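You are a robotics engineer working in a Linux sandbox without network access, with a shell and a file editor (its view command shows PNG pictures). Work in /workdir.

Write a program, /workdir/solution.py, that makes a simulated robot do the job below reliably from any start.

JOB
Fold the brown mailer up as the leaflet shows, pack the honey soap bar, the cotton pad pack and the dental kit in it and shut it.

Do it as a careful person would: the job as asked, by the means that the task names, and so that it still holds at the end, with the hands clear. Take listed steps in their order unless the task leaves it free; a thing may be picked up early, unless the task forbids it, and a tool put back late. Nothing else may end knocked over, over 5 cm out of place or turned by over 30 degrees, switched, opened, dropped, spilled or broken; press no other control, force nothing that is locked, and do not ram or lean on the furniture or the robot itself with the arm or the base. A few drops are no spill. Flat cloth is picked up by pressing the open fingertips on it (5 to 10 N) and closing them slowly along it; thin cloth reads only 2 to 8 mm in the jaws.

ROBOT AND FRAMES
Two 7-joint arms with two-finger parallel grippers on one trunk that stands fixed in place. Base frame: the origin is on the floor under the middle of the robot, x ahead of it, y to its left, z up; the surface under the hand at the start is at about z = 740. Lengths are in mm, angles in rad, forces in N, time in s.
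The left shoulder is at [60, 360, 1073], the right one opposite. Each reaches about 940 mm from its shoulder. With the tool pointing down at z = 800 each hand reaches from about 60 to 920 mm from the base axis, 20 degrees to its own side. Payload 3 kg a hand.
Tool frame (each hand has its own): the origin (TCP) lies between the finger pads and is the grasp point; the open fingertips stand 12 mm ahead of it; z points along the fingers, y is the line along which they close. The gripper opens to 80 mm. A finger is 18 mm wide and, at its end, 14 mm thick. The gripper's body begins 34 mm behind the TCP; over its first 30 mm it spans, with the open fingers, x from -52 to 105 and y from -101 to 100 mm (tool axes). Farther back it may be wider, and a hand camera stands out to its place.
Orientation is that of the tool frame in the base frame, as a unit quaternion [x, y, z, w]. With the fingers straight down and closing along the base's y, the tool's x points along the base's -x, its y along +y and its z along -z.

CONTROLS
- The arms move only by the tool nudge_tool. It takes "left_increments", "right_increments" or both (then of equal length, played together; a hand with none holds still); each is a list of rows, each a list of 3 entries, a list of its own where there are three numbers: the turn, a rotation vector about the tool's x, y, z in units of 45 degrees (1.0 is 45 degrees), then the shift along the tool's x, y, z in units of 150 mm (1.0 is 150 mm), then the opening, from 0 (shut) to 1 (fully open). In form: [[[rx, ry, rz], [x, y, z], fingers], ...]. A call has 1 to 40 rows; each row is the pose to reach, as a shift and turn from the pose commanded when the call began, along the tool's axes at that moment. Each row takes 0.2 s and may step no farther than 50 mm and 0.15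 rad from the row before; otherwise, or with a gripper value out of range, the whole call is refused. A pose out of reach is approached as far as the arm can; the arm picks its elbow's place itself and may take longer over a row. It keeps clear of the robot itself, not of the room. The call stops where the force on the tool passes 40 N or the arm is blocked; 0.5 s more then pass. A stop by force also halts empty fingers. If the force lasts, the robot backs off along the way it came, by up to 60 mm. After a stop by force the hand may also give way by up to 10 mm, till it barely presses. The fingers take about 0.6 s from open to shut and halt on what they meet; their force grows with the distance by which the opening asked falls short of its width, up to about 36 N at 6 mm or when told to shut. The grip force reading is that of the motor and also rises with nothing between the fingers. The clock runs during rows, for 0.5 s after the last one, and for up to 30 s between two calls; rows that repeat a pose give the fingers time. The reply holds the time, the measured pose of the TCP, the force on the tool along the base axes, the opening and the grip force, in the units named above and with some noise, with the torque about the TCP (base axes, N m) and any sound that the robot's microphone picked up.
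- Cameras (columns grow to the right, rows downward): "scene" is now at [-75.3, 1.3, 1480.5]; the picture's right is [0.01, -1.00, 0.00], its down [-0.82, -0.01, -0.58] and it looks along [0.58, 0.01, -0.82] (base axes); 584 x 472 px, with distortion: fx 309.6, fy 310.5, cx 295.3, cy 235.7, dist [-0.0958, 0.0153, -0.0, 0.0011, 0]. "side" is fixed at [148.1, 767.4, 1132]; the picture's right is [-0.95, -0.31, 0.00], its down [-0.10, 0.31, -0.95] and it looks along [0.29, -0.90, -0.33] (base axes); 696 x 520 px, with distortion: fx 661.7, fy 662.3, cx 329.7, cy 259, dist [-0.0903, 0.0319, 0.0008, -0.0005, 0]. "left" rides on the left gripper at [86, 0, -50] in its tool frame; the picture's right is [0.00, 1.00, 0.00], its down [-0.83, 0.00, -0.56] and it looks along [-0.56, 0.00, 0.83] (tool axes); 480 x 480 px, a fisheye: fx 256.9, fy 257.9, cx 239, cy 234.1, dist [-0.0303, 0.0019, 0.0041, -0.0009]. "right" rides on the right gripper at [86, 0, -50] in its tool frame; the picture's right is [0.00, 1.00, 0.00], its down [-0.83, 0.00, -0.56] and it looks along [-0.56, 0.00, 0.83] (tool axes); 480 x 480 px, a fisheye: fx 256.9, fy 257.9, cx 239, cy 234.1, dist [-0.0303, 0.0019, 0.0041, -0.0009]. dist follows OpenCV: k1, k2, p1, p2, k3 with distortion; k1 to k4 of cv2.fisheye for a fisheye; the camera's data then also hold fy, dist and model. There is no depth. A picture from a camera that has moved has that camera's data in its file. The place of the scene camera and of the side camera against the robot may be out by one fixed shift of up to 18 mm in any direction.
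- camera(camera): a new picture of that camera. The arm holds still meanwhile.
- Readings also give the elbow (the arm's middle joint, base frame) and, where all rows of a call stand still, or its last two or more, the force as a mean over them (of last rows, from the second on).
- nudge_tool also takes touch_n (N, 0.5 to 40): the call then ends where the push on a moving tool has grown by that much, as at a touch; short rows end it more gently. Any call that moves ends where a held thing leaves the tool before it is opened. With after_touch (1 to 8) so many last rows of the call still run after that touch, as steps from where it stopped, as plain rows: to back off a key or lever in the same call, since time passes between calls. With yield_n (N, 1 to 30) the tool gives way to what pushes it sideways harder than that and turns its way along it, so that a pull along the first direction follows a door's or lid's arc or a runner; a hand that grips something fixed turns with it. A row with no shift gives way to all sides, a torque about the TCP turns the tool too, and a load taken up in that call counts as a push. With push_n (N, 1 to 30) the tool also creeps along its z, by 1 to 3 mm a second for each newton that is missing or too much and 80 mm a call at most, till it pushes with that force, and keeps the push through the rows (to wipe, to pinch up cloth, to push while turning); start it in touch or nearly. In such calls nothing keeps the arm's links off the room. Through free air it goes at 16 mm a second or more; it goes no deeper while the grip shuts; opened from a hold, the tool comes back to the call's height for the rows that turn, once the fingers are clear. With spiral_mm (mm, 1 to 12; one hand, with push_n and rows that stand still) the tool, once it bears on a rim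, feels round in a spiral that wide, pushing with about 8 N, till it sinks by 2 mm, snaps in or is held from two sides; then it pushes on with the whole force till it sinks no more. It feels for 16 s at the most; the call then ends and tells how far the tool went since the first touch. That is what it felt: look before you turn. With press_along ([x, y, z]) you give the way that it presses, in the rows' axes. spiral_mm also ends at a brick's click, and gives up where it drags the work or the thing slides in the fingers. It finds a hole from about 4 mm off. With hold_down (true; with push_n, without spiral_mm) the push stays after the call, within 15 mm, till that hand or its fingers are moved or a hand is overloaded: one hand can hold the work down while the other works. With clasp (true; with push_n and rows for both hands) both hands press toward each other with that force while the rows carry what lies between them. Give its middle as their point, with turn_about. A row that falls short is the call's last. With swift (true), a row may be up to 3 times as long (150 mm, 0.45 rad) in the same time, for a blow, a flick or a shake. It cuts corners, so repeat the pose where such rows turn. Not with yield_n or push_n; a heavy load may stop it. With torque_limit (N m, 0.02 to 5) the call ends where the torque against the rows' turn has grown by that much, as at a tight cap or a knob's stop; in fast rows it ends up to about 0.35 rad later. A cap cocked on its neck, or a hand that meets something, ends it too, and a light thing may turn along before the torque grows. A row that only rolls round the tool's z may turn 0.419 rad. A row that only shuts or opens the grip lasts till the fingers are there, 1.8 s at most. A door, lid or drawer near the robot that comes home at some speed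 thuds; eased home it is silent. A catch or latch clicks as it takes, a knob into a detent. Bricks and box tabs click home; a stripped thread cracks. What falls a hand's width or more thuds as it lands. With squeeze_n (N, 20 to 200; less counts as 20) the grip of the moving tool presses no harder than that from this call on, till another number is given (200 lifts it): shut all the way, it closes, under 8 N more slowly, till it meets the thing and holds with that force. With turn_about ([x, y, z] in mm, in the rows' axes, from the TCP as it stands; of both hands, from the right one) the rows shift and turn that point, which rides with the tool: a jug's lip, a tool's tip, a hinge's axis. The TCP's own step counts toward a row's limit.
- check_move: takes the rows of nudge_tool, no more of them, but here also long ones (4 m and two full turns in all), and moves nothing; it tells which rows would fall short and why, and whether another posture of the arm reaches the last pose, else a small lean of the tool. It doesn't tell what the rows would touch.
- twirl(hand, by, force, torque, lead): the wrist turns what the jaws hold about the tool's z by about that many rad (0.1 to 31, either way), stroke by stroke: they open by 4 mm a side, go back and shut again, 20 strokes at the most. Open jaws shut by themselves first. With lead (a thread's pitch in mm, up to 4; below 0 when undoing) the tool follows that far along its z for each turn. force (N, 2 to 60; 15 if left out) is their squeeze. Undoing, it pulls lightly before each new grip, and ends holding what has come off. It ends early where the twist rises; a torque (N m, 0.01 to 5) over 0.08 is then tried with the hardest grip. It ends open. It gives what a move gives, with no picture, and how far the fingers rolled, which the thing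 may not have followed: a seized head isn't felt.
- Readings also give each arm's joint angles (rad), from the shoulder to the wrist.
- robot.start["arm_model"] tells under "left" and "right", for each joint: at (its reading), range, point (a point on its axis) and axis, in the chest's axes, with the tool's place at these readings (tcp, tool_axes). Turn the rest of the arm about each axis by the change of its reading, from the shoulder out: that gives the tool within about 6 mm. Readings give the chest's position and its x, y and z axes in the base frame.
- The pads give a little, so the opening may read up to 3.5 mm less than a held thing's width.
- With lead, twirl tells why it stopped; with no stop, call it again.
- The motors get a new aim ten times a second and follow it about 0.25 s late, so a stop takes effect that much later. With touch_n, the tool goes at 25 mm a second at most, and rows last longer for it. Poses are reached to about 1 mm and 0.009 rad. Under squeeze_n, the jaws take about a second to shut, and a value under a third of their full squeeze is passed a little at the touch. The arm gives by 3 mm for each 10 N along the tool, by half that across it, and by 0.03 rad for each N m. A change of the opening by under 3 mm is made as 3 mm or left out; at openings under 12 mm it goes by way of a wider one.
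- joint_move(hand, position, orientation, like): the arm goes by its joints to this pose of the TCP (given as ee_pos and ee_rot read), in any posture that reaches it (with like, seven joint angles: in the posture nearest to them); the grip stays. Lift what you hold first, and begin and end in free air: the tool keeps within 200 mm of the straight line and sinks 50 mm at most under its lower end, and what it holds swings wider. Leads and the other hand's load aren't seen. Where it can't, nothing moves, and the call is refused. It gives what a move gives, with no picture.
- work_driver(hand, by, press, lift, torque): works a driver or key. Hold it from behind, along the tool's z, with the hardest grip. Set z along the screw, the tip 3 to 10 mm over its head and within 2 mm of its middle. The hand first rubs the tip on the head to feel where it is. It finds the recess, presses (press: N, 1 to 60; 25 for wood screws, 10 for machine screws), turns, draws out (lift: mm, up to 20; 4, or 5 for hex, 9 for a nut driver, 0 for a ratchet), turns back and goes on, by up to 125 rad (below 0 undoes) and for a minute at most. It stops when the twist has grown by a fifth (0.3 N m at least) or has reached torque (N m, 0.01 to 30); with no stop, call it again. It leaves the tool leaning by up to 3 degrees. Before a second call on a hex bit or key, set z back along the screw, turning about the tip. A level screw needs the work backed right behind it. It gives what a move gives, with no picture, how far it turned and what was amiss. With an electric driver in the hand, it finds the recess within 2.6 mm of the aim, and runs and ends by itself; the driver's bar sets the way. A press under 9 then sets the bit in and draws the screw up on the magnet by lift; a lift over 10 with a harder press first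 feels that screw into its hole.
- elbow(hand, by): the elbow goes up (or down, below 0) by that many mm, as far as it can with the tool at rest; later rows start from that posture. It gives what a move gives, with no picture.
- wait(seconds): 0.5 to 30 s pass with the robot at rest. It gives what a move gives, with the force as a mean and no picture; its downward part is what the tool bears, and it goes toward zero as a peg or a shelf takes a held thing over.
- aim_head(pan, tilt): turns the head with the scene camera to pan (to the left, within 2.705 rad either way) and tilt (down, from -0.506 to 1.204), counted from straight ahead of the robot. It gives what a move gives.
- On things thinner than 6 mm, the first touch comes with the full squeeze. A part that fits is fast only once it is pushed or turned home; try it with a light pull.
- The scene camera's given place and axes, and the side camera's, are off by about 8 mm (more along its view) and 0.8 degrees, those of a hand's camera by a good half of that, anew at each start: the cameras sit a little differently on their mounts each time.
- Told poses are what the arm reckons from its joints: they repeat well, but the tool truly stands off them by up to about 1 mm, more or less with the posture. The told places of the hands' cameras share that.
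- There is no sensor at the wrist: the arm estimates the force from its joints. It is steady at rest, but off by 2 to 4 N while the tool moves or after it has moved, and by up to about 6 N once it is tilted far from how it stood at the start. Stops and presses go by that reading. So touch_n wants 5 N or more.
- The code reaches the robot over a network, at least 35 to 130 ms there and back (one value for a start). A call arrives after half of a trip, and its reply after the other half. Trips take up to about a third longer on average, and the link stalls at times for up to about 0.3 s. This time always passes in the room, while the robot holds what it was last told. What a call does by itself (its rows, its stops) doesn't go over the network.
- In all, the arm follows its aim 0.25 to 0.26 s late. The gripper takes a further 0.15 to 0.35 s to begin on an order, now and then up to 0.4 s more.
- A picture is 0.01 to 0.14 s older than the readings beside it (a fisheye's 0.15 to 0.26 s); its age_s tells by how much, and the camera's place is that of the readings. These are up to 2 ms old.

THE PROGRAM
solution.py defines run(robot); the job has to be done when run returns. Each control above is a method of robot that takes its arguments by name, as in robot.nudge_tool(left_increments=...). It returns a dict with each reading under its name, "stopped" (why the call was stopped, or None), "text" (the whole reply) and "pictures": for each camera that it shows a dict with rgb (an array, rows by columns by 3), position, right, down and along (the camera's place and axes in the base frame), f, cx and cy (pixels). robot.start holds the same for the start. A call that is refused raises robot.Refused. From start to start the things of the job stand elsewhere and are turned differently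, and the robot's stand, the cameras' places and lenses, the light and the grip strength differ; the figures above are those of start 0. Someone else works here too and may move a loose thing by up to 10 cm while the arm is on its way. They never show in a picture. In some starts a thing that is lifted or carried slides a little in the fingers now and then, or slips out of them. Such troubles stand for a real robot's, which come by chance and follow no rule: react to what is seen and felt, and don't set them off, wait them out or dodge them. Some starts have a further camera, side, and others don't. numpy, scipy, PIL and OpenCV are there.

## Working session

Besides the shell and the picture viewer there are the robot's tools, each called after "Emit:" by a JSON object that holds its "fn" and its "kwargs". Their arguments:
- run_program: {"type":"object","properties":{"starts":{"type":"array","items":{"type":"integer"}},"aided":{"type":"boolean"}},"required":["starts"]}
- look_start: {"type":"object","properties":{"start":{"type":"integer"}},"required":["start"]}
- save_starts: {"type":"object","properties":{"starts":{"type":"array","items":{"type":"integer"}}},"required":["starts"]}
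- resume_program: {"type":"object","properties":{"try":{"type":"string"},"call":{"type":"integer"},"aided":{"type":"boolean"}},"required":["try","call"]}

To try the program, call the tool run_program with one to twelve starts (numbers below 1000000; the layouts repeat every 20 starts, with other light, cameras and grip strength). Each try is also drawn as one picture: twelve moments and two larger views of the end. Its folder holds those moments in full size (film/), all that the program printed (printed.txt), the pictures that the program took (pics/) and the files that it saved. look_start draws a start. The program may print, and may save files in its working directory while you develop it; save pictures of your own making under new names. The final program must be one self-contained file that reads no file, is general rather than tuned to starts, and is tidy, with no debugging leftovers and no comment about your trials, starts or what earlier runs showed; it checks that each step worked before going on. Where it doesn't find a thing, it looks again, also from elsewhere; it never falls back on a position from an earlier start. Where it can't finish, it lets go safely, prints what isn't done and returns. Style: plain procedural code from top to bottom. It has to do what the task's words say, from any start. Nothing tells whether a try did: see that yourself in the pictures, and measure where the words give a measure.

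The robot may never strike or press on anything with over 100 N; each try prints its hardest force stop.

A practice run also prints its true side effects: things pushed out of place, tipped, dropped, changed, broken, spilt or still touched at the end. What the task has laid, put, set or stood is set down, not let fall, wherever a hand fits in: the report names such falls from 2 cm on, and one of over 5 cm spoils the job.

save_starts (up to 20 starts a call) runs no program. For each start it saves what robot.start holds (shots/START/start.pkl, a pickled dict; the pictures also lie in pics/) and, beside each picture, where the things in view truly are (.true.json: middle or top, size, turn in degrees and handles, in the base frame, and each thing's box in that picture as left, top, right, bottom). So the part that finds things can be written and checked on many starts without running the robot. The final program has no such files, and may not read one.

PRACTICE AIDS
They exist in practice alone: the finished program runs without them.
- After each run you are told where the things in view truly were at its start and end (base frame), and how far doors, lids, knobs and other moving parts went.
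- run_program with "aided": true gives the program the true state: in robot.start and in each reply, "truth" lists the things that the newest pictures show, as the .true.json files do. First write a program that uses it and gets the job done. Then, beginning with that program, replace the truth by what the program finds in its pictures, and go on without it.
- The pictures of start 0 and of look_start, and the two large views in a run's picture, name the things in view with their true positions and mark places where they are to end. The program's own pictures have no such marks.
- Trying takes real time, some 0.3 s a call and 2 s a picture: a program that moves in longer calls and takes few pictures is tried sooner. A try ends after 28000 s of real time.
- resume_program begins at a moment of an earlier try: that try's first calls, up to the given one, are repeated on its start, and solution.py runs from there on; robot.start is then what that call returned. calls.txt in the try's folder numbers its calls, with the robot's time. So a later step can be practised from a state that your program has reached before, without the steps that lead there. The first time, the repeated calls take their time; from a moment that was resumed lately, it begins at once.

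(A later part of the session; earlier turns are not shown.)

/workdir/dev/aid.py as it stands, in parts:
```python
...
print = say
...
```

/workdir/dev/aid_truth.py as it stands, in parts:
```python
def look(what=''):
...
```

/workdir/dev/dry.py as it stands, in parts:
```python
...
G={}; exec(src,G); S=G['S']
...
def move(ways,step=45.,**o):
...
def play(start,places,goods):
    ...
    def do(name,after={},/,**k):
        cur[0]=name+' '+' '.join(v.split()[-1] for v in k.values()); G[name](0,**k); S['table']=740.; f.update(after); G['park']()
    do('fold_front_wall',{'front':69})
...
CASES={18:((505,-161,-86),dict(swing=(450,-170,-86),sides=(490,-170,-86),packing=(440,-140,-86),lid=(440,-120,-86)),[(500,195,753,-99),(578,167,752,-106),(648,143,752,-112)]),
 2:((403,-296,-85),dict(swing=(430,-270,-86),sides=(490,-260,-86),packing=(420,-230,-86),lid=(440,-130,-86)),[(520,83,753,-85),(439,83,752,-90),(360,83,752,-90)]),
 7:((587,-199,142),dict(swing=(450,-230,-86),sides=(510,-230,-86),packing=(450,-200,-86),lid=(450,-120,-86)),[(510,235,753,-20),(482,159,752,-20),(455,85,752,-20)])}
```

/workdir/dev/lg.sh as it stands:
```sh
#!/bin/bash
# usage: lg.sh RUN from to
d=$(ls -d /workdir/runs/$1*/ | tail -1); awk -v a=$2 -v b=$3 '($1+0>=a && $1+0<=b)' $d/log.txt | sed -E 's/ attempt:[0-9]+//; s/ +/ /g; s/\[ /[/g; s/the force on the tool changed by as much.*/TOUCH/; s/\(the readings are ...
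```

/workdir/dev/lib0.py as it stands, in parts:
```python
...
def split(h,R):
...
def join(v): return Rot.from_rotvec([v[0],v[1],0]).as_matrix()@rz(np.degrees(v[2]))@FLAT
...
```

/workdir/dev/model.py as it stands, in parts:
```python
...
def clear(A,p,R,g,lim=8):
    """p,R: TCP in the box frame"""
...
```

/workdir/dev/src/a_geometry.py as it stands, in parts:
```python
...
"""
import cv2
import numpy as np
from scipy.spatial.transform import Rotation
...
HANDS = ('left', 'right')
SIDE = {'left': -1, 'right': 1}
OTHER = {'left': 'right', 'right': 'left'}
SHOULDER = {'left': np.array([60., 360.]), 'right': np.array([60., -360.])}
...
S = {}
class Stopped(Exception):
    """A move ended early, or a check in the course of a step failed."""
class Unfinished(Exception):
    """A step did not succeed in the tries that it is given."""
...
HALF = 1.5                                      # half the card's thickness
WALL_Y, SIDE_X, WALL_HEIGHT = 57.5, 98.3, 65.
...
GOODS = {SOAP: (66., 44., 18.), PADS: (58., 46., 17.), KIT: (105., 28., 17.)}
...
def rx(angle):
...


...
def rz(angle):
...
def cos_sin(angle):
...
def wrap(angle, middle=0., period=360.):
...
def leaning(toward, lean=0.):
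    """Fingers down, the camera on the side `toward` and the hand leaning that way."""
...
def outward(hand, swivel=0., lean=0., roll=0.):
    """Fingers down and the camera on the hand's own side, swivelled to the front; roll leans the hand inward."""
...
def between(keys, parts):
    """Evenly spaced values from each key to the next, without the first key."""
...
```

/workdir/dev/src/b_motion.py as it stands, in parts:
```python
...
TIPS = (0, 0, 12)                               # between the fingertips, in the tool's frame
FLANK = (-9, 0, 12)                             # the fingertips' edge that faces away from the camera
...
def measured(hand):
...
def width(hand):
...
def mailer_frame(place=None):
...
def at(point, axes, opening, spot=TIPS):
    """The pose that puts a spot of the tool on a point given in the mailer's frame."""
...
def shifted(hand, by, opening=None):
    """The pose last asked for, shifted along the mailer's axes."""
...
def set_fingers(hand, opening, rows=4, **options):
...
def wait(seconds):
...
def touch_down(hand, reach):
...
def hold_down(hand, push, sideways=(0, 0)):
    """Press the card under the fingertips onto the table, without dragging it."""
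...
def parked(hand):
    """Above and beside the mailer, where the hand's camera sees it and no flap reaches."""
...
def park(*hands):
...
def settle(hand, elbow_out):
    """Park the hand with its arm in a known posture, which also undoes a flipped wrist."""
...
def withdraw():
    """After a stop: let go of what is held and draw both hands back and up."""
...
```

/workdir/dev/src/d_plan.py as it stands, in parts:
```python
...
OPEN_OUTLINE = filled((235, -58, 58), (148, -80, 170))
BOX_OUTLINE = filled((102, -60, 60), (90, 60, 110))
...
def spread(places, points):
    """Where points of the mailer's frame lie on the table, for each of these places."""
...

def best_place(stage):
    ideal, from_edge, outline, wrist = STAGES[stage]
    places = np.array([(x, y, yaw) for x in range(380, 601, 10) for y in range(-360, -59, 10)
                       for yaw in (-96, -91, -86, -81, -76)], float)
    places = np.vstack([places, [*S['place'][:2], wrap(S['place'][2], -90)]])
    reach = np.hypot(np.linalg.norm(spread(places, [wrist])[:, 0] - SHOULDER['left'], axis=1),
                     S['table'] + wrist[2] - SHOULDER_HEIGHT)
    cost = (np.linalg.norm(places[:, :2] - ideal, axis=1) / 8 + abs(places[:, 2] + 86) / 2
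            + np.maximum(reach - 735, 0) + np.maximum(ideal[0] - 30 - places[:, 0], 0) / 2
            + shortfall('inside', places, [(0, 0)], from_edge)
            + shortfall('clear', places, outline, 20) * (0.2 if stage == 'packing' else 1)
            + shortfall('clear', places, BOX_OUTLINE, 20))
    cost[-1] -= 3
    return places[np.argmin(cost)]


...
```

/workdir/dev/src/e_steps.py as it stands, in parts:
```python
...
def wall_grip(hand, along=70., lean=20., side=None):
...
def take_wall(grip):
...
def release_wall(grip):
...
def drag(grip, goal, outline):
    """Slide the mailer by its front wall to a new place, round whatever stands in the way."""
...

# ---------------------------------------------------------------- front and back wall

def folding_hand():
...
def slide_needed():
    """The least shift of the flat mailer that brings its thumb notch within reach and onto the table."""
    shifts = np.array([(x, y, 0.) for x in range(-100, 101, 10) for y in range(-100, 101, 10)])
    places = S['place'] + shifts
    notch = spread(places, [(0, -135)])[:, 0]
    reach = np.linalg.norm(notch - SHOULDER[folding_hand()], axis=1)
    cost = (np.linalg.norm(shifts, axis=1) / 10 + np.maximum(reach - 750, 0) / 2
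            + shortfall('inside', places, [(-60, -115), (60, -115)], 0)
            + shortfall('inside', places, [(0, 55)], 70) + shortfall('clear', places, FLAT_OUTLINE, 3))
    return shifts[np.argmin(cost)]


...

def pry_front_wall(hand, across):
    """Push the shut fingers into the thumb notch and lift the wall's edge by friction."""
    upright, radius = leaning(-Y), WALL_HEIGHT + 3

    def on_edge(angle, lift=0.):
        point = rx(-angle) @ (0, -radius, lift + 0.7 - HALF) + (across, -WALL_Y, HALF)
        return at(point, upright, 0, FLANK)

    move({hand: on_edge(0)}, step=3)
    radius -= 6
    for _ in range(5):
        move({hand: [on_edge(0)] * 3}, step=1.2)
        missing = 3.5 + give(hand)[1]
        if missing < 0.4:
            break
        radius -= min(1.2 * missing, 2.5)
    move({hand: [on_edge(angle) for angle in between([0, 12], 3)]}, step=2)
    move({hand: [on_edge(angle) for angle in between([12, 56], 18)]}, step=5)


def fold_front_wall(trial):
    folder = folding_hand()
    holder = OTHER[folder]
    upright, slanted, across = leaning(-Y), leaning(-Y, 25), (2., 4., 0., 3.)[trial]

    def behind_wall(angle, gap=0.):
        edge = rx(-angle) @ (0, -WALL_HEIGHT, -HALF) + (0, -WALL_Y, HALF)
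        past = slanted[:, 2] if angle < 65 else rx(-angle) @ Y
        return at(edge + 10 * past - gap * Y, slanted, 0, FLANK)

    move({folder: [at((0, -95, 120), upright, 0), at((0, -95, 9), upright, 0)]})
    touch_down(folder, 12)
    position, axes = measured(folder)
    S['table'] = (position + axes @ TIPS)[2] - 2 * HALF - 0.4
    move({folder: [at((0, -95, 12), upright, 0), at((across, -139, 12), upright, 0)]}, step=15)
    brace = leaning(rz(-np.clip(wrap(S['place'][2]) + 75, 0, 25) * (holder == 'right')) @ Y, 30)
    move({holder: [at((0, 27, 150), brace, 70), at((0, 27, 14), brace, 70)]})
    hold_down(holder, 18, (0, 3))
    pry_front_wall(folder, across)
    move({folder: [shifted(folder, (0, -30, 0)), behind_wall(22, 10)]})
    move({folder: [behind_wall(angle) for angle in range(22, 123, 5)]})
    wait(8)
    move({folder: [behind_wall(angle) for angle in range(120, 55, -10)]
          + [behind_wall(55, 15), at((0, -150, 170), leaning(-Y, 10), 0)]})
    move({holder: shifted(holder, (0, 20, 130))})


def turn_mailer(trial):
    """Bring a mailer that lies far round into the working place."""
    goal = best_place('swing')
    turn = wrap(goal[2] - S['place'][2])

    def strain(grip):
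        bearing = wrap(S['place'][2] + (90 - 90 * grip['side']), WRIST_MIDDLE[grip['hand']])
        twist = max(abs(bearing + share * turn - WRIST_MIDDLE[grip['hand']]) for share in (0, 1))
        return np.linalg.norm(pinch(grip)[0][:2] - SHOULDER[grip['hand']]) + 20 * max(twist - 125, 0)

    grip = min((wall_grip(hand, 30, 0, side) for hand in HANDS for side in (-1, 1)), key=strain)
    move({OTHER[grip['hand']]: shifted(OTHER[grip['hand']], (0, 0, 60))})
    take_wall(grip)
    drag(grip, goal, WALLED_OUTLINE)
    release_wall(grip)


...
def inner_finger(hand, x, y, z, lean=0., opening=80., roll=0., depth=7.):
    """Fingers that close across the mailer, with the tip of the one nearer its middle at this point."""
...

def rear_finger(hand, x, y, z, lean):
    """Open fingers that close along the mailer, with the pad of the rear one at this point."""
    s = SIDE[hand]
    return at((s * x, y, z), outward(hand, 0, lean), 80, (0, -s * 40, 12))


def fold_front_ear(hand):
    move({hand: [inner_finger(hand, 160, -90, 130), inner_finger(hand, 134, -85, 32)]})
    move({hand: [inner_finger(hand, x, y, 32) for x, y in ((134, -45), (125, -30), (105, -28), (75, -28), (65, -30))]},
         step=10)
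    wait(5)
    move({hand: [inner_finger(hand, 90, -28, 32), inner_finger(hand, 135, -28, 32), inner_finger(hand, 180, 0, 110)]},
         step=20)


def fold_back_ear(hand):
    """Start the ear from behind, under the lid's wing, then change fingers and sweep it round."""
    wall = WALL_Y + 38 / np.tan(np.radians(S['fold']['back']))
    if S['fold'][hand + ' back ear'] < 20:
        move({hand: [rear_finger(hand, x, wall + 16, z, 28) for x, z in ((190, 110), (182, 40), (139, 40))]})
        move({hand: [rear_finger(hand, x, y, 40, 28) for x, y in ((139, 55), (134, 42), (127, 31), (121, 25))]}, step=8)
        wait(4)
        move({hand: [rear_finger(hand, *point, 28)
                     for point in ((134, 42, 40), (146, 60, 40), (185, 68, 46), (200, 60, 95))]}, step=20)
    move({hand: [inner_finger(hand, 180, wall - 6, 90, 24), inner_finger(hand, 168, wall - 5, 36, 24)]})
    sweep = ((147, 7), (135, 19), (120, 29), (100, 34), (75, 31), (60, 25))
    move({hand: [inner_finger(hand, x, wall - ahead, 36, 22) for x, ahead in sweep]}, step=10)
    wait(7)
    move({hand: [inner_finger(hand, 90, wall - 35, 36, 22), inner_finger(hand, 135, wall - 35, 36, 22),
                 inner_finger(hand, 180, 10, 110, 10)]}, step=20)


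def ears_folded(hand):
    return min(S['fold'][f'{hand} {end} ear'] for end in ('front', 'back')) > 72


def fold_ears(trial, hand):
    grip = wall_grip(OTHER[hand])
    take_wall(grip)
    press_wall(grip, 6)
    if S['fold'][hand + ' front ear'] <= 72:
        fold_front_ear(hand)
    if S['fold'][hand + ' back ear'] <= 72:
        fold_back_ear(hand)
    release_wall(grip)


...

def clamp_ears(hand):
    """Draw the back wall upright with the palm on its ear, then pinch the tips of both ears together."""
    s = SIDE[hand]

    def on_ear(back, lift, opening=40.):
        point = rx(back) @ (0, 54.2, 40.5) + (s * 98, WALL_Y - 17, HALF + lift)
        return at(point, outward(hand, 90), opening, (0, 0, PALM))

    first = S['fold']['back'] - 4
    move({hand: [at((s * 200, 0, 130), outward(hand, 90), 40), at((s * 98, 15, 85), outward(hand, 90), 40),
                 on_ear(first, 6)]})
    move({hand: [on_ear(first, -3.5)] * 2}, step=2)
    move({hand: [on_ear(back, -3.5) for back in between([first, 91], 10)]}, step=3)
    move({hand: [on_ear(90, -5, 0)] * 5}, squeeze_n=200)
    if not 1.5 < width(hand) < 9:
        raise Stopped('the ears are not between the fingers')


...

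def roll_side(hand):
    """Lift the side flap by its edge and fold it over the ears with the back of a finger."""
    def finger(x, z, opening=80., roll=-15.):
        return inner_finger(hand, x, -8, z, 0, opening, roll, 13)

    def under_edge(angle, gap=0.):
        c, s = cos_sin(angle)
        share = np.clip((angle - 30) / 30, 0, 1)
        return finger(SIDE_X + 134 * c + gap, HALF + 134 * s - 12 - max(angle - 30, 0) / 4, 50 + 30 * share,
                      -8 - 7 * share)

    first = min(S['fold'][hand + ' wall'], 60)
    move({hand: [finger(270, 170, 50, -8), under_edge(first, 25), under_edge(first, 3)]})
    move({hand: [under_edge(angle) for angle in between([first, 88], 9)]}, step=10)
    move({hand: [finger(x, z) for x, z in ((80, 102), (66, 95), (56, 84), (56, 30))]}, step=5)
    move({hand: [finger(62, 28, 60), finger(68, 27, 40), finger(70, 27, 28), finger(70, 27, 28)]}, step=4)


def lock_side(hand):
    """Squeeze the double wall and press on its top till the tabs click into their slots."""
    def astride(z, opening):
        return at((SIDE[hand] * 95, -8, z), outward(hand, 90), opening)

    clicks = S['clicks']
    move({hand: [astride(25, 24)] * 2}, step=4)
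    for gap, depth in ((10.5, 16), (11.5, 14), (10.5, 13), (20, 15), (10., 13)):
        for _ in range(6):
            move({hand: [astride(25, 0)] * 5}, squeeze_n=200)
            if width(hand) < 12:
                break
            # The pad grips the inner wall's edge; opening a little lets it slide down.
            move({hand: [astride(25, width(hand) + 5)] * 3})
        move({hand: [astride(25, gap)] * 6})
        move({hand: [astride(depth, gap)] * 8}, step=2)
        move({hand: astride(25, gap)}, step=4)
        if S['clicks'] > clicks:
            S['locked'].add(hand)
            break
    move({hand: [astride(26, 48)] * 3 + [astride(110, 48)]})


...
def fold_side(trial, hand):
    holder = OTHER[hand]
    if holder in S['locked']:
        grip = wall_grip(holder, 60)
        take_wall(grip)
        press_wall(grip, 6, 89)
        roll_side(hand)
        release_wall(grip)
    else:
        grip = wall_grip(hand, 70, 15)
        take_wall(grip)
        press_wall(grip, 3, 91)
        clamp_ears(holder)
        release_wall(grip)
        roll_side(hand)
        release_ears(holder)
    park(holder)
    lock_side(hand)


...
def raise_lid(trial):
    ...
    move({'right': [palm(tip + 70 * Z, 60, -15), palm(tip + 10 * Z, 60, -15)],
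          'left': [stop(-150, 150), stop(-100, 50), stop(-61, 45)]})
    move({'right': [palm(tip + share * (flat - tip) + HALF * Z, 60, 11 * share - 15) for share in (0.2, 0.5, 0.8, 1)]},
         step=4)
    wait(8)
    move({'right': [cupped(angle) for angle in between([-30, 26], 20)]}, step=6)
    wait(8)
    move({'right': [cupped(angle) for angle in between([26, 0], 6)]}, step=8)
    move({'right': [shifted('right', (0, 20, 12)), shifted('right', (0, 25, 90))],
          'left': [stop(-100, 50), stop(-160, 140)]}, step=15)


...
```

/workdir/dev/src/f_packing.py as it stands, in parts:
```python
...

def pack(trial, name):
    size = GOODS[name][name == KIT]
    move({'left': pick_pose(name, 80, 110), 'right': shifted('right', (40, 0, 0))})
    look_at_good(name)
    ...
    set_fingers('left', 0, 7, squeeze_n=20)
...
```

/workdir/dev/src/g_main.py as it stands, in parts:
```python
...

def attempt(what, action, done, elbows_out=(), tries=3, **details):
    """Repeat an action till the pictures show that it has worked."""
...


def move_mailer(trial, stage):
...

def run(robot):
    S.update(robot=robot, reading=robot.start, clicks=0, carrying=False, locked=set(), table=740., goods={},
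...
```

```bash
cd /workdir
f(){ dev/lg.sh $1 $2 $3 | sed -E 's/q\[[^]]*\]//g; s/ fold_side:[0-9]+//; s/ t[0-9]+ / /; s/ l[fb]e=9[0-5]//g;s/ r[fb]e=9[0-5]//g'; echo; }; f 065_start3 129 138; f 065_start7 132 140; f 065_start18 123 142; f 065_start18 164 180
```

```text
129 take_wall:493 |r [66 -57 37] F[-1 4 -2] w3  F=90 B=69 ro=30 rg=7 M[504, -244, 742] y-81 t0 
130 press_wall:497 |r [67 -56 37] F[2 0 6] w3  F=91 B=69 ro=30 rg=7 M[504, -244, 741] y-81 t0 
131 clamp_ears:719 |l [-98 28 28] F[-1 0 0] w40  |r [67 -56 37] F[3 -1 7] w3  F=91 B=69 ro=30 rg=7 M[503, -243, 741] y-81 t0 
132 clamp_ears:721 |l [-96 27 21] F[0 -2 5] w40  |r [67 -56 37] F[2 -1 7] w3  F=91 B=69 ro=30 rg=7 M[503, -243, 741] y-81 t0 
133 clamp_ears:722 |l [-98 0 8] F[-1 1 6] w40  |r [67 -56 37] F[2 -1 8] w3  F=91 B=92 ro=30 rg=7 M[503, -243, 741] y-81 t0 
134 clamp_ears:723 |l [-96 0 8] F[1 0 8] w3  |r [67 -56 37] F[2 -1 9] w3  F=91 B=92 lfe=86 lbe=86 ro=30 rg=7 M[503, -244, 741] y-81 t0 
135 release_wall:502 |l [-96 0 9] F[1 -2 9] w3  |r [67 -80 113] F[0 1 -3] w56  F=89 B=91 lfe=88 lbe=88 ro=30 rg=7 M[503, -243, 741] y-80 t0 
136 roll_side:746 |l [-96 0 9] F[0 -2 10] w3  |r [255 -8 53] F[1 1 -2] w50  F=89 B=91 lfe=88 lbe=88 ro=30 rg=7 M[504, -242, 741] y-80 t0 
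137 roll_side:747 |l [-103 6 8] F[-21 4 12] w4  |r [165 -8 100] F[28 -2 8] w77  F=86 B=92 lfe=108 lbe=110 ro=59 rt=10 ri=10 rg=9 M[502, -216, 744] y-81 t1 
138 roll_side:748 |l [-100 3 9] F[-3 -1 2] w4  |r [104 -5 61] F[0 2 2] w80  F=86 B=91 lbe=108 rfe=99 ro=90 rt=64 ri=8 rg=170 M[501, -222, 741] y-82 t0 !! stopped in row 18 (right hand): the

132 take_wall:493 |r [67 -57 36] F[1 0 -1] w3  F=90 B=69 rbe=87 ro=30 rg=7 M[511, -229, 742] y-86 t0 
133 press_wall:497 |r [67 -57 36] F[1 -1 10] w3  F=91 B=69 rbe=87 ro=30 rg=7 M[511, -229, 741] y-86 t0 
134 clamp_ears:719 |l [-97 27 28] F[-2 -1 1] w40  |r [67 -56 36] F[2 -1 11] w3  F=91 B=69 rbe=87 ro=30 rg=7 M[511, -229, 741] y-86 t0 
135 clamp_ears:721 |l [-97 27 21] F[0 -1 5] w40  |r [67 -56 36] F[2 -1 10] w3  F=91 B=69 rbe=87 ro=30 rg=7 M[511, -229, 741] y-86 t0 
136 clamp_ears:722 |l [-98 0 8] F[-1 1 6] w40  |r [67 -56 36] F[2 -1 10] w3  F=91 B=91 rbe=87 ro=30 rg=7 M[511, -229, 741] y-86 t0 
137 clamp_ears:723 |l [-97 0 8] F[0 0 7] w3  |r [67 -56 36] F[2 -1 10] w3  F=91 B=91 lfe=86 lbe=86 rbe=87 ro=30 rg=7 M[511, -229, 741] y-86 t0 
138 release_wall:502 |l [-96 0 9] F[0 -1 10] w3  |r [67 -81 113] F[1 0 -1] w56  F=86 B=90 lfe=88 lbe=88 rbe=87 ro=30 rg=7 M[510, -228, 742] y-86 t0 
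139 roll_side:746 |l [-97 0 9] F[0 -1 10] w3  |r [255 -7 52] F[1 -1 0] w50  F=86 B=90 lfe=88 lbe=88 rbe=87 ro=30 rg=7 M[511, -227, 742] y-85 t0 
140 roll_side:747 |l [-98 0 5] F[-1 0 2] w0  |r [154 -7 95] F[1 0 1] w80  F=67 B=88 lbe=119 rbe=87 ro=61 rt=8 ri=7 rg=10 M[509, -184, 741] y-86 t0 !! stopped in row 18 (left hand): the held

123 press_wall:497 |r [67 -57 35] F[2 -1 7] w3  F=90 B=68 rbe=85 ro=29 rg=9 M[496, -172, 741] y-86 t0 
124 clamp_ears:719 |l [-97 27 27] F[2 0 -2] w40  |r [67 -56 35] F[2 -3 9] w3  F=91 B=68 rbe=85 ro=29 rg=9 M[496, -172, 741] y-86 t0 
125 clamp_ears:721 |l [-97 27 20] F[1 1 3] w40  |r [67 -57 35] F[2 -2 7] w3  F=91 B=69 rbe=85 ro=29 rg=9 M[496, -172, 741] y-86 t0 
126 clamp_ears:722 |l [-98 0 8] F[2 5 3] w40  |r [67 -57 35] F[2 -2 8] w3  F=91 B=90 rbe=85 ro=29 rg=9 M[495, -172, 741] y-86 t0 
127 clamp_ears:723 |l [-97 0 8] F[2 2 6] w3  |r [67 -57 35] F[2 -2 7] w3  F=91 B=89 lfe=88 lbe=87 rbe=85 ro=29 rg=9 M[495, -172, 741] y-86 t0 
128 release_wall:502 |l [-96 0 9] F[2 2 8] w3  |r [67 -81 112] F[0 -1 0] w56  F=84 B=88 lfe=89 lbe=89 rbe=85 ro=29 rg=9 M[495, -172, 742] y-86 t0 
129 roll_side:746 |l [-96 0 9] F[3 0 9] w3  |r [256 -8 50] F[1 0 0] w50  F=84 B=88 rbe=85 ro=29 rg=9 M[495, -171, 742] y-85 t0 
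130 roll_side:747 |l [-97 0 9] F[2 1 9] w3  |r [154 -8 96] F[3 -1 0] w80  F=84 B=88 rbe=89 ro=83 rt=7 ri=6 rg=9 M[495, -170, 742] y-86 t0 
131 roll_side:748 |l [-97 0 9] F[2 1 7] w3  |r [107 -8 17] F[0 -2 4] w80  F=84 B=88 rbe=89 ro=89 rt=90 ri=63 rg=9 M[495, -169, 741] y-86 t0 
132 roll_side:749 |l [-96 0 9] F[4 2 7] w3  |r [95 -8 21] F[-2 -1 2] w29  F=84 B=88 lfe=88 lbe=88 rfe=89 rbe=89 ro=89 rt=85 ri=81 rg=9 M[495, -173, 741] y-85 t0 
133 release_ears:730 |l [-148 0 90] F[3 1 -2] w40  |r [96 -8 22] F[1 -2 5] w28  F=84 B=88 lfe=86 lbe=82 rfe=89 rbe=89 ro=89 rt=86 ri=77 rg=9 M[495, -177, 741] y-85 t0 
134 park:278 |r [96 -8 22] F[1 -2 6] w28  F=84 B=84 lfe=86 lbe=82 rfe=89 rbe=89 ro=89 rt=86 ri=77 rg=9 M[496, -177, 741] y-85 t0 
135 lock_side:758 |r [95 -8 24] F[0 -1 0] w22  F=84 B=84 lfe=86 lbe=82 rfe=89 rbe=89 ro=89 rt=86 ri=79 rg=9 M[497, -178, 742] y-86 t0 
136 lock_side:761 |r [95 -7 24] F[0 -1 0] w9  F=82 B=83 lfe=86 lbe=82 ro=90 rt=69 ri=111 rg=9 M[497, -172, 742] y-86 t0 
137 lock_side:766 |r [95 -7 24] F[0 -1 0] w9  F=82 B=82 lfe=86 lbe=82 ro=90 rt=69 ri=111 rg=9 M[497, -172, 742] y-86 t0 
138 lock_side:767 |r [95 -7 24] F[2 -8 25] w9  F=82 B=83 lfe=86 lbe=82 ro=90 rt=71 ri=109 rg=9 M[497, -171, 741] y-86 t0 
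139 lock_side:768 |r [94 -7 24] F[0 -1 -2] w9  F=83 B=83 lfe=86 lbe=82 ro=90 rt=71 ri=109 rg=9 M[497, -171, 742] y-86 t0 
140 lock_side:761 |r [95 -7 24] F[0 -1 -1] w9  F=83 B=83 lfe=86 lbe=82 ro=90 rt=71 ri=109 rg=9 M[497, -171, 742] y-86 t0 
141 lock_side:766 |r [95 -8 24] F[0 -1 -1] w11  F=83 B=83 lfe=86 lbe=82 ro=90 rt=71 ri=108 rg=9 M[497, -172, 741] y-86 t0 
142 lock_side:767 |r [94 -7 22] F[0 -7 24] w12  F=83 B=84 lfe=86 lbe=82 ro=90 rt=81 ri=98 rg=9 M[497, -172, 742] y-86 t0 !! heard: click, click

164 take_wall:493 |r [56 -57 36] F[1 -1 0] w3  F=90 B=88 lfe=87 lbe=86 lo=30 ro=90 rt=83 ri=96 rg=9 M[497, -172, 742] y-86 t0 
165 press_wall:497 |r [56 -58 36] F[2 -2 20] w3  F=90 B=88 lfe=87 lbe=86 lo=30 ro=90 rt=83 ri=96 rg=9 M[497, -172, 742] y-86 t1 
166 roll_side:746 |l [-255 -8 53] F[1 1 -2] w49  |r [56 -58 36] F[2 -1 20] w3  F=90 B=88 lfe=87 lbe=86 lo=30 ro=90 rt=83 ri=96 rg=9 M[497, -172, 742] y-86 t1 
167 roll_side:747 |l [-154 -8 96] F[2 1 -2] w80  |r [56 -58 36] F[2 -1 19] w3  F=89 B=88 lfe=89 lbe=86 lo=84 lt=6 li=6 ro=90 rt=83 ri=96 rg=9 M[498, -172, 741] y-86 t0 
168 roll_side:748 |l [-107 -9 17] F[2 1 1] w80  |r [56 -58 36] F[3 -2 19] w3  F=89 B=88 lo=89 lt=98 li=53 ro=90 rt=83 ri=96 rg=9 M[498, -172, 741] y-86 t0 
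169 roll_side:749 |l [-94 -10 22] F[6 -1 0] w29  |r [53 -58 36] F[-4 0 16] w3  F=89 B=88 lbe=89 lo=89 lt=97 li=65 ro=90 rt=83 ri=96 rg=9 M[497, -169, 741] y-86 t0 
170 release_wall:502 |l [-96 -8 22] F[2 1 4] w28  |r [56 -57 115] F[0 -1 1] w56  F=89 B=88 lbe=89 lo=89 lt=98 li=62 ro=90 rt=83 ri=96 rg=9 M[497, -166, 741] y-86 t0 
171 park:278 |l [-96 -8 22] F[2 1 4] w28  F=89 B=88 lbe=89 lo=89 lt=98 li=62 ro=90 rt=83 ri=96 rg=9 M[497, -166, 741] y-86 t0 
172 lock_side:758 |l [-95 -8 26] F[2 1 -1] w21  F=89 B=88 lo=89 lt=90 li=74 ro=90 rt=83 ri=96 rg=9 M[498, -166, 742] y-86 t1 !! stopped in row 3 (left hand): the held thing left the tool; the co
173 lock_side:758 |l [-95 -8 25] F[1 1 -2] w24  F=89 B=88 lo=89 lt=93 li=68 ro=90 rt=83 ri=96 rg=9 M[498, -165, 742] y-86 t0 
174 lock_side:761 |l [-95 -8 26] F[1 1 -1] w20  F=89 B=88 lo=90 lt=85 li=80 ro=90 rt=83 ri=96 rg=9 M[498, -167, 742] y-86 t0 
175 lock_side:765 |l [-95 -8 24] F[1 1 -2] w23  F=89 B=88 lbe=89 lo=89 lt=90 li=72 ro=90 rt=83 ri=96 rg=9 M[498, -166, 742] y-86 t0 
176 lock_side:761 |l [-95 -8 25] F[1 1 0] w18  F=89 B=88 lo=90 lt=79 li=89 ro=90 rt=83 ri=96 rg=9 M[498, -168, 742] y-86 t0 
177 lock_side:765 |l [-95 -8 25] F[0 1 -2] w22  F=89 B=88 lfe=89 lbe=89 lo=89 lt=86 li=79 ro=90 rt=83 ri=96 rg=9 M[498, -167, 742] y-86 t0 
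178 lock_side:761 |l [-95 -8 25] F[1 1 -1] w9  F=88 B=88 lo=90 lt=74 li=106 ro=90 rt=83 ri=96 rg=9 M[498, -172, 742] y-86 t0 
179 lock_side:766 |l [-95 -8 25] F[1 2 -2] w10  F=88 B=88 lo=90 lt=80 li=100 ro=90 rt=83 ri=96 rg=9 M[498, -172, 741] y-86 t0 
180 lock_side:767 |l [-94 -7 22] F[-2 -2 12] w11  F=89 B=89 lo=90 lt=84 li=96 ro=90 rt=83 ri=96 rg=9 M[498, -172, 741] y-86 t0 !! heard: click, click
```

```bash
cd /workdir; f(){ dev/lg.sh $1 $2 $3 | sed -E 's/q\[[^]]*\]//g; s/ fold_ears:[0-9]+//; s/ t[0-9]+ / /; s/ [lr]fe=9[0-5]//g; s/M\[.*//' | sed -E "s/\|$4[^|]*w3//"; echo; }; f 065_start18 70 80 l; f 065_start3 78 86 l; f 065_start18 94 101 r; grep -n "lg=\|rg=" runs/065_start18/log.txt | head -2 | cut -c1-100; dev/lg.sh 065_start18 278 291 | sed -E 's/q\[[^]]*\]//g; s/ [lr][fb]?[eoti]=[0-9]+//g'
```

```text
70 fold_front_ear:658   |r [112 -30 32] F[1 0 0] w80  F=89 B=66 rfe=159 
71 fold_front_ear:659   |r [227 0 109] F[1 -3 0] w80  F=90 B=66 rfe=159 
72 fold_back_ear:667   |r [139 51 40] F[1 -2 0] w80  F=90 B=66 
73 fold_back_ear:668   |r [127 -11 42] F[14 7 3] w80  F=90 B=66 rbe=40 ro=-4 rt=3 
74 fold_back_ear:669   |r [122 -14 40] F[6 2 1] w80  F=90 B=66 rbe=55 
75 fold_back_ear:670   |r [200 20 95] F[1 -1 -1] w80  F=90 B=79 rbe=27 
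76 fold_back_ear:672   |r [215 70 35] F[1 -1 1] w80  F=90 B=79 rbe=27 
77 fold_back_ear:674 |l [-66 -57 35] F[-1 2 8] w4  |r [107 50 36] F[2 -2 -1] w80  F=89 B=73 rbe=146 rg=8 
78 fold_back_ear:675 |l [-66 -57 35] F[-2 2 8] w4  |r [107 50 36] F[2 -2 -1] w80  F=90 B=72 rbe=146 rg=8 
79 fold_back_ear:676   |r [227 10 110] F[1 0 0] w80  F=89 B=67 rbe=146 rg=8 
80 release_wall:502 |l [-66 -81 112] F[1 1 -4] w56  |r [227 10 110] F[1 -1 1] w80  F=68 B=67 rbe=86 rg=8 

78 fold_front_ear:659   |r [227 1 110] F[0 1 -1] w80  F=90 B=65 rfe=159 
79 fold_back_ear:667   |r [139 54 40] F[1 0 -2] w80  F=90 B=65 
80 fold_back_ear:668   |r [127 -12 43] F[14 9 1] w80  F=90 B=65 rbe=40 ro=-4 rt=3 
81 fold_back_ear:669   |r [123 -14 41] F[5 4 -3] w80  F=91 B=65 rbe=55 
82 fold_back_ear:670   |r [199 21 96] F[3 2 -2] w80  F=90 B=79 rbe=27 
83 fold_back_ear:672   |r [215 72 36] F[1 2 0] w80  F=90 B=79 rbe=27 
84 fold_back_ear:674   |r [106 52 36] F[1 3 1] w80  F=89 B=68 rbe=160 rg=7 
85 fold_back_ear:675   |r [106 52 36] F[1 4 1] w80  F=89 B=68 rbe=159 rg=7 
86 fold_back_ear:676   |r [227 11 110] F[1 0 -1] w80  F=90 B=67 rbe=159 rg=7 

94 fold_back_ear:667 |l [-139 50 40] F[0 3 -2] w80    F=90 B=67 rbe=85 rg=8 
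95 fold_back_ear:668 |l [-121 -15 41] F[-1 2 -1] w80    F=90 B=67 lbe=60 rbe=85 rg=8 
96 fold_back_ear:669 |l [-121 -15 41] F[-1 1 -2] w80    F=90 B=67 lbe=60 rbe=85 rg=8 
97 fold_back_ear:670 |l [-200 20 96] F[0 1 -2] w80    F=90 B=80 lbe=32 rbe=85 rg=8 
98 fold_back_ear:672 |l [-215 68 36] F[1 1 0] w80    F=90 B=80 lbe=32 rbe=85 rg=8 
99 fold_back_ear:674 |l [-107 48 37] F[0 0 0] w80    F=90 B=69 lbe=158 rbe=85 rg=8 
100 fold_back_ear:675 |l [-107 48 37] F[1 1 0] w80    F=90 B=68 lbe=158 rbe=85 rg=8 
101 fold_back_ear:676 |l [-227 10 111] F[1 3 -2] w80    F=90 B=67 lbe=158 rbe=85 rg=8 

65:77 t205 fold_back_ear:674 fold_ears:691 |l [-66 -57  35] F[-1  2  8] w4 q[ 1.  -1.4  0.5  0.2] |r
66:78 t213 fold_back_ear:675 fold_ears:691 |l [-66 -57  35] F[-2  2  8] w4 q[ 1.  -1.4  0.5  0.2] |r
279 t677 settle:288 F=90 B=90 L=-42 T=41 lg=93 rg=92 M[436, -139, 741] y-86 t0 
280 t684 raise_lid:873 |l [-1 -68 39] F[2 1 0] w70  |r [0 140 166] F[-1 1 -1] w79  F=90 B=90 L=-42 T=41 lg=93 rg=92 M[436, -139, 741] y-86 t0 
281 t690 raise_lid:875 |l [-1 -68 39] F[1 1 -1] w70  |r [0 70 121] F[0 1 3] w79  F=91 B=91 L=-37 T=116 lg=93 rg=92 M[434, -136, 741] y-86 t0 
282 t699 raise_lid:877 |l [-1 -68 39] F[1 1 -1] w70  |r [0 70 121] F[0 1 3] w79  F=91 B=91 L=-37 T=116 lg=93 rg=92 M[434, -136, 741] y-86 t0 
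283 t703 raise_lid:878 |l [-1 -68 39] F[1 0 0] w70  |r [0 -15 135] F[1 1 0] w79  F=91 B=91 L=21 T=69 lg=93 rg=92 M[436, -135, 745] y-86 t3 
284 t712 raise_lid:879 |l [-1 -68 39] F[1 0 0] w70  |r [0 -15 135] F[1 1 0] w79  F=91 B=91 L=21 T=69 lg=93 rg=92 M[436, -135, 745] y-86 t3 
285 t714 raise_lid:880 |l [-1 -68 39] F[1 2 0] w70  |r [0 19 135] F[3 -1 1] w79  F=91 B=91 L=7 T=79 lg=93 rg=92 M[434, -136, 741] y-86 t0 
286 t717 raise_lid:881 |l [-2 -166 134] F[1 1 -1] w70  |r [0 44 224] F[1 -1 0] w79  F=91 B=91 T=55 lg=93 rg=92 M[432, -137, 741] y-87 t0 
287 t721 park:278 F=91 B=91 T=55 lg=93 rg=92 M[432, -137, 741] y-87 t0 
288 t722 park:278 look:1149 F=91 B=91 T=55 lg=93 rg=92 M[432, -137, 741] y-87 t0 
```

```bash
cd /workdir
python3 - <<'E'
p='dev/src/e_steps.py'; s=open(p).read()
def sub(a,b,new):
    global s
    i=s.index(a); j=s.index(b,i); s=s[:i]+new+s[j:]
sub("def fold_front_wall(trial):","def turn_mailer",'''def fold_front_wall(trial):
    folder = folding_hand()
    holder = OTHER[folder]
    upright, across, first = leaning(-Y), (2., 4., 0., 3.)[trial], S['fold']['front']

    def behind_wall(angle, gap=0.):
        axes = leaning(-Y, np.interp(angle, (22, 70), (10, 25)))
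        edge = rx(-angle) @ (0, -WALL_HEIGHT, -HALF) + (0, -WALL_Y, HALF)
        past = axes[:, 2] if angle < 65 else rx(-angle) @ Y
        return at(edge + 10 * past - gap * Y, axes, 0, FLANK)

    if first < 15:
        move({folder: [at((0, -45, 120), upright, 0), at((0, -45, 9), upright, 0)]})
        touch_down(folder, 14)
        position, axes = measured(folder)
        S['table'] = (position + axes @ TIPS)[2] - 2 * HALF - 0.4
        move({folder: [at((0, -45, 12), upright, 0), at((across, -110, 30), upright, 0),
                       at((across, -139, 28), upright, 0), at((across, -139, 12), upright, 0)]}, step=20)
    brace = leaning(rz(-np.clip(wrap(S['place'][2]) + 75, 0, 25) * (holder == 'right')) @ Y, 30)
    move({holder: [at((0, 27, 150), brace, 70), at((0, 27, 14), brace, 70)]})
    hold_down(holder, 18, (0, 3))
    if first < 15:
        pry_front_wall(folder, across, max(first, 0))
        first = 22
        move({folder: [shifted(folder, (0, -28, 0)), behind_wall(first, 8)]})
    else:
        move({folder: [at((0, -135, 100), leaning(-Y, 10), 0), behind_wall(first, 12)]})
    move({folder: [behind_wall(angle) for angle in between([first, 122], 20)]})
    wait(8)
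    move({folder: [behind_wall(angle) for angle in range(120, 55, -10)]
          + [behind_wall(55, 12), at((0, -120, 95), leaning(-Y, 20), 0)]})
    move({holder: [shifted(holder, (0, 20, 130)), parked(holder)]})


''')
s=s.replace("def pry_front_wall(hand, across):","def pry_front_wall(hand, across, first):")
s=s.replace("move({hand: on_edge(0)}, step=3)","move({hand: on_edge(first)}, step=3)").replace("move({hand: [on_edge(0)] * 3}, step=1.2)","move({hand: [on_edge(first)] * 3}, step=1.2)")
s=s.replace("between([0, 12], 3)]}, step=2)","between([first, first + 12], 3)]}, step=2)").replace("between([12, 56], 18)","between([first + 12, 56], 18)")
s=s.replace("def on_edge(angle, lift=0.):","def on_edge(angle):").replace("lift + 0.7 - HALF","0.7 - HALF")
s=s.replace("""    reach = np.linalg.norm(notch - SHOULDER[folding_hand()], axis=1)
    cost = (np.linalg.norm(shifts, axis=1) / 10 + np.maximum(reach - 750, 0) / 2
""","""    reach = np.linalg.norm(notch - SHOULDER[folding_hand()], axis=1)
    elbow_room = np.linalg.norm(camera - SHOULDER[OTHER[folding_hand()]], axis=1)
    cost = (np.linalg.norm(shifts, axis=1) / 10 + np.maximum(reach - 750, 0) / 2 + np.maximum(130 - elbow_room, 0) / 2
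""").replace("notch = spread(places, [(0, -135)])[:, 0]","notch, camera = np.moveaxis(spread(places, [(0, -135), (0, -250)]), 1, 0)")
sub("def rear_finger(","def fold_front_ear","")
sub("def fold_back_ear(hand):","def ears_folded",'''def start_back_ear(hand):
    """Pinch the ear under the lid's wing and turn it forward; a push would bring the wall forward with it."""
    s, tilt = SIDE[hand], rx(90 - S['fold']['back']).T

    def on_ear(angle, opening, back=0.):
        axes = tilt @ rz(-s * angle) @ outward(hand, 0, 32)
        point = (s * 95, WALL_Y, HALF) + tilt @ rz(-s * angle) @ (s * 38, 0, 42)
        return at(point, axes, opening, (0, 0, back))

    first = S['fold'][hand + ' back ear']
    outside = on_ear(first, 40, 60)
    move({hand: [(outside[0] + mailer_frame()[1] @ (s * 60, -20, 50), *outside[1:]), on_ear(first, 40, 40),
                 on_ear(first, 40)]}, step=30)
    set_fingers(hand, 0, squeeze_n=200)
    if not 1.5 < width(hand) < 6:
        raise Stopped('the ear is not between the fingers')
    move({hand: [on_ear(angle, 0) for angle in between([first, 88], 16)]})
    wait(3)
    move({hand: [on_ear(angle, 0) for angle in between([88, 52], 6)] + [on_ear(52, opening) for opening in (20, 40, 40)]
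          + [on_ear(52, 40, 70)]}, step=20)


def fold_back_ear(hand):
    wall = WALL_Y + 38 / np.tan(np.radians(S['fold']['back']))
    if S['fold'][hand + ' back ear'] < 35:
        start_back_ear(hand)
    move({hand: [inner_finger(hand, 175, wall - 40, 100, 22), inner_finger(hand, 155, wall - 27, 36, 22)]})
    sweep = ((135, 27), (120, 31), (100, 34), (75, 31), (60, 25))
    move({hand: [inner_finger(hand, x, wall - ahead, 36, 22) for x, ahead in sweep]}, step=10)
    wait(7)
    move({hand: [inner_finger(hand, 90, wall - 35, 36, 22), inner_finger(hand, 135, wall - 35, 36, 22),
                 inner_finger(hand, 180, 10, 110, 10)]}, step=20)


''')
s=s.replace("def clamp_ears(hand):","def clamp_ears(hand, upright):").replace("between([first, 91], 10)","between([first, upright + 1], 10)").replace("on_ear(90, -5, 0)","on_ear(upright, -5.5, 0)")
s=s.replace("        clamp_ears(holder)\n","        # The side flap has to pass the lid's wing, so the back wall stays a little short of upright.\n        clamp_ears(holder, 87 - np.clip(S['fold'][hand + ' wing'] / 3, 0, 3))\n")
sub("def roll_side(hand):","def lock_side",'''def roll_side(hand):
    """Lift the side flap by its edge and fold it over the ears with the back of a finger."""
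    curled = S['fold'][hand + ' top'] + S['fold'][hand + ' inner'] > 50
    length = WALL_HEIGHT + 4 if curled else 134

    def finger(x, z, opening=80., roll=-15.):
        return inner_finger(hand, x, -8, z, 0, opening, roll, 13)

    def under_edge(angle, gap=0.):
        c, s = cos_sin(angle)
        share = 1 if curled else np.clip((angle - 30) / 30, 0, 1)
        below = 10 if curled else 12 + max(angle - 30, 0) / 4
        return finger(SIDE_X + length * c + gap, HALF + length * s - below, 50 + 30 * share, -8 - 7 * share)

    first = min(S['fold'][hand + ' wall'], 60)
    move({hand: [finger(270, 170, 50, -8), under_edge(first, 25), under_edge(first, 3)]})
    if move({hand: [under_edge(angle) for angle in between([first, 88], 9)]}, step=10, touch_n=14):
        raise Stopped('the side flap has caught on something')
    if width(OTHER[hand]) < 1.5:
        raise Stopped('the mailer has slipped out of the other hand')
    over = ((100, 68), (92, 76), (72, 78), (58, 70)) if curled else ((80, 102), (66, 95), (56, 84))
    move({hand: [finger(x, z) for x, z in (*over, (56, 30))]}, step=5)
    move({hand: [finger(62, 28, 60), finger(68, 27, 40), finger(70, 27, 28), finger(70, 27, 28)]}, step=4)


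''')
s=s.replace("((10.5, 16), (11.5, 14), (10.5, 13), (20, 15), (10., 13))","((11.6, 14), (12.5, 13), (11.6, 11), (14, 12))")
s=s.replace("[shifted('right', (0, 20, 12)), shifted('right', (0, 25, 90))]","[shifted('right', (0, 4, 12)), shifted('right', (0, 8, 90))]")
open(p,'w').write(s)

p='dev/src/d_plan.py'; s=open(p).read()
s=s.replace("def best_place(stage):\n","def place_costs(stage):\n    \"\"\"Places for the mailer, the last being where it is now, and how badly each suits this stage.\"\"\"\n")
s=s.replace("""    cost[-1] -= 3
    return places[np.argmin(cost)]
""","""    return places, cost


def best_place(stage):
    places, cost = place_costs(stage)
    return places[-1 if cost[-1] < cost.min() + 3 else np.argmin(cost)]


def well_placed(stage):
    _, cost = place_costs(stage)
    return cost[-1] < cost.min() + 12
""")
open(p,'w').write(s)

p='dev/src/g_main.py'; s=open(p).read()
sub("def attempt(","def run(robot)",'''def attempt(what, action, done, elbows_out=(), stage=None, tries=3):
    """Repeat an action till the pictures show that it has worked."""
    for trial in range(tries + 1):
        if done():
            return
        if trial == tries:
            raise Unfinished(what)
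        if stage:
            attempt('move the mailer', partial(move_mailer, stage), partial(well_placed, stage), elbows_out)
        try:
            for hand in HANDS:
                settle(hand, hand in elbows_out)
            action(trial)
            park()
        except Stopped as why:
            print(f'{what}: {why}')
            withdraw()
            for hand in HANDS:
                settle(hand, hand in elbows_out)
        look(what)


def fold_box():
    fold = S['fold']
    attempt('slide the mailer within reach', slide_flat, lambda: np.linalg.norm(slide_needed()) < 15, tries=4)
    attempt('fold up the front wall', fold_front_wall, lambda: fold['front'] > 55, ['right'], tries=4)
    attempt('turn the mailer', turn_mailer, lambda: abs(wrap(S['place'][2] + 90)) < 40)
    attempt('fold up the back wall', fold_back_wall, lambda: fold['back'] > 56, HANDS)
    for hand in ('right', 'left'):
        attempt(f'fold in the {hand} ears', partial(fold_ears, hand), partial(ears_folded, hand), HANDS, 'sides')
    for hand in ('right', 'left'):
        attempt(f'crease the {hand} side', partial(crease_side, hand), lambda: fold[hand + ' wall'] > 20, HANDS, 'sides')
        attempt(f'lock the {hand} side', partial(fold_side, hand), partial(side_locked, hand), HANDS, 'sides')


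def pack_goods():
    attempt('bend the lid back', bend_lid_back, lambda: S['fold']['lid'] < -28, HANDS)
    for name in GOODS:
        attempt(f'pack the {name}', partial(pack, name), partial(packed, name), ['right'], tries=5)


def shut_box():
    fold = S['fold']
    for hand in ('right', 'left'):
        attempt(f'fold the {hand} wing', partial(fold_wing, hand), lambda: fold[hand + ' wing'] > 86, (), 'lid')
    attempt('raise the lid', raise_lid, lambda: fold['lid'] > -18 and fold['tuck'] > 45, ['right'])
    attempt('put the tuck flap in', shut_lid, lambda: fold['lid'] > 70 and fold['tuck'] > 80, ['right'])
    attempt('press the lid home', press_lid, lambda: fold['lid'] > 87.5, ['right'])


''')
open(p,'w').write(s)

p='dev/src/e_steps.py'; s=open(p).read()
s=s.replace("(trial, hand):","(hand, trial):")
s=s.replace("""# ---------------------------------------------------------------- front and back wall
""","""def move_mailer(stage, trial):
    grip = wall_grip('left', 40, 10)
    take_wall(grip)
    drag(grip, best_place(stage), OPEN_OUTLINE if stage == 'sides' else BOX_OUTLINE)
    release_wall(grip)


# ---------------------------------------------------------------- front and back wall
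""")
open(p,'w').write(s)
p='dev/src/f_packing.py'; s=open(p).read(); s=s.replace("def pack(trial, name)","def pack(name, trial)"); open(p,'w').write(s)
p='dev/src/a_geometry.py'; s=open(p).read(); s=s.replace("import cv2\n","from functools import partial\n\nimport cv2\n"); open(p,'w').write(s)
p='dev/dry.py'; s=open(p).read(); s=s.replace("G[name](0,**k)","G[name](*k.values(),0)"); open(p,'w').write(s)
E
cat > dev/t_clear.py <<'E'
import sys; sys.path.insert(0,'/workdir/dev')
from dry import *
import model as M
KEY={'front':'F','back':'B','lid':'L','tuck':'T'}
for h in ('left','right'):
    for a,b in (('front ear','fe'),('back ear','be'),('wall','o'),('top','t'),('inner','i'),('wing','w')): KEY[f'{h} {a}']=h[0]+b
def clearance(r,h,over={},lim=6,skip=()):
    o,T=G['mailer_frame'](r[3]); p,R,g=r[2][h]; A={KEY[k]:v for k,v in r[4].items()}; A.update(over)
    t=M.clear(A,T.T@(p-o),T.T@R,max(g,3),lim)
    return np.rint(T.T@(p+R@G['TIPS']-o)),', '.join(x for x in t.split(', ') if x and x.split('/')[1].split()[0] not in skip)
if __name__=='__main__':
    rec=play(*CASES[18])
    rs=[r for r in rec if r[0]==sys.argv[1] and r[1] in sys.argv[2].split(',')]
    over=eval(sys.argv[4]) if len(sys.argv)>4 else {}
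    for i,r in list(enumerate(rs))[::2]:
        p,t=clearance(r,sys.argv[3],over,skip=sys.argv[5:])
        if t: print(i,p,t)
E
dev/build.sh aid.py aid_truth.py; python3 dev/t_clear.py 'fold_ears right' start_back_ear,fold_back_ear right "dict(F=90,rfe=94)" rbe
```

```text
Traceback (most recent call last):
  File "/workdir/dev/t_clear.py", line 16, in <module>
    p,t=clearance(r,sys.argv[3],over,skip=sys.argv[5:])
        ~~~~~~~~~^^^^^^^^^^^^^^^^^^^^^^^^^^^^^^^^^^^^^^
  File "/workdir/dev/t_clear.py", line 8, in clearance
    o,T=G['mailer_frame'](r[3]); p,R,g=r[2][h]; A={KEY[k]:v for k,v in r[4].items()}; A.update(over)
                                                   ~~~^^^
KeyError: 'floor'
```

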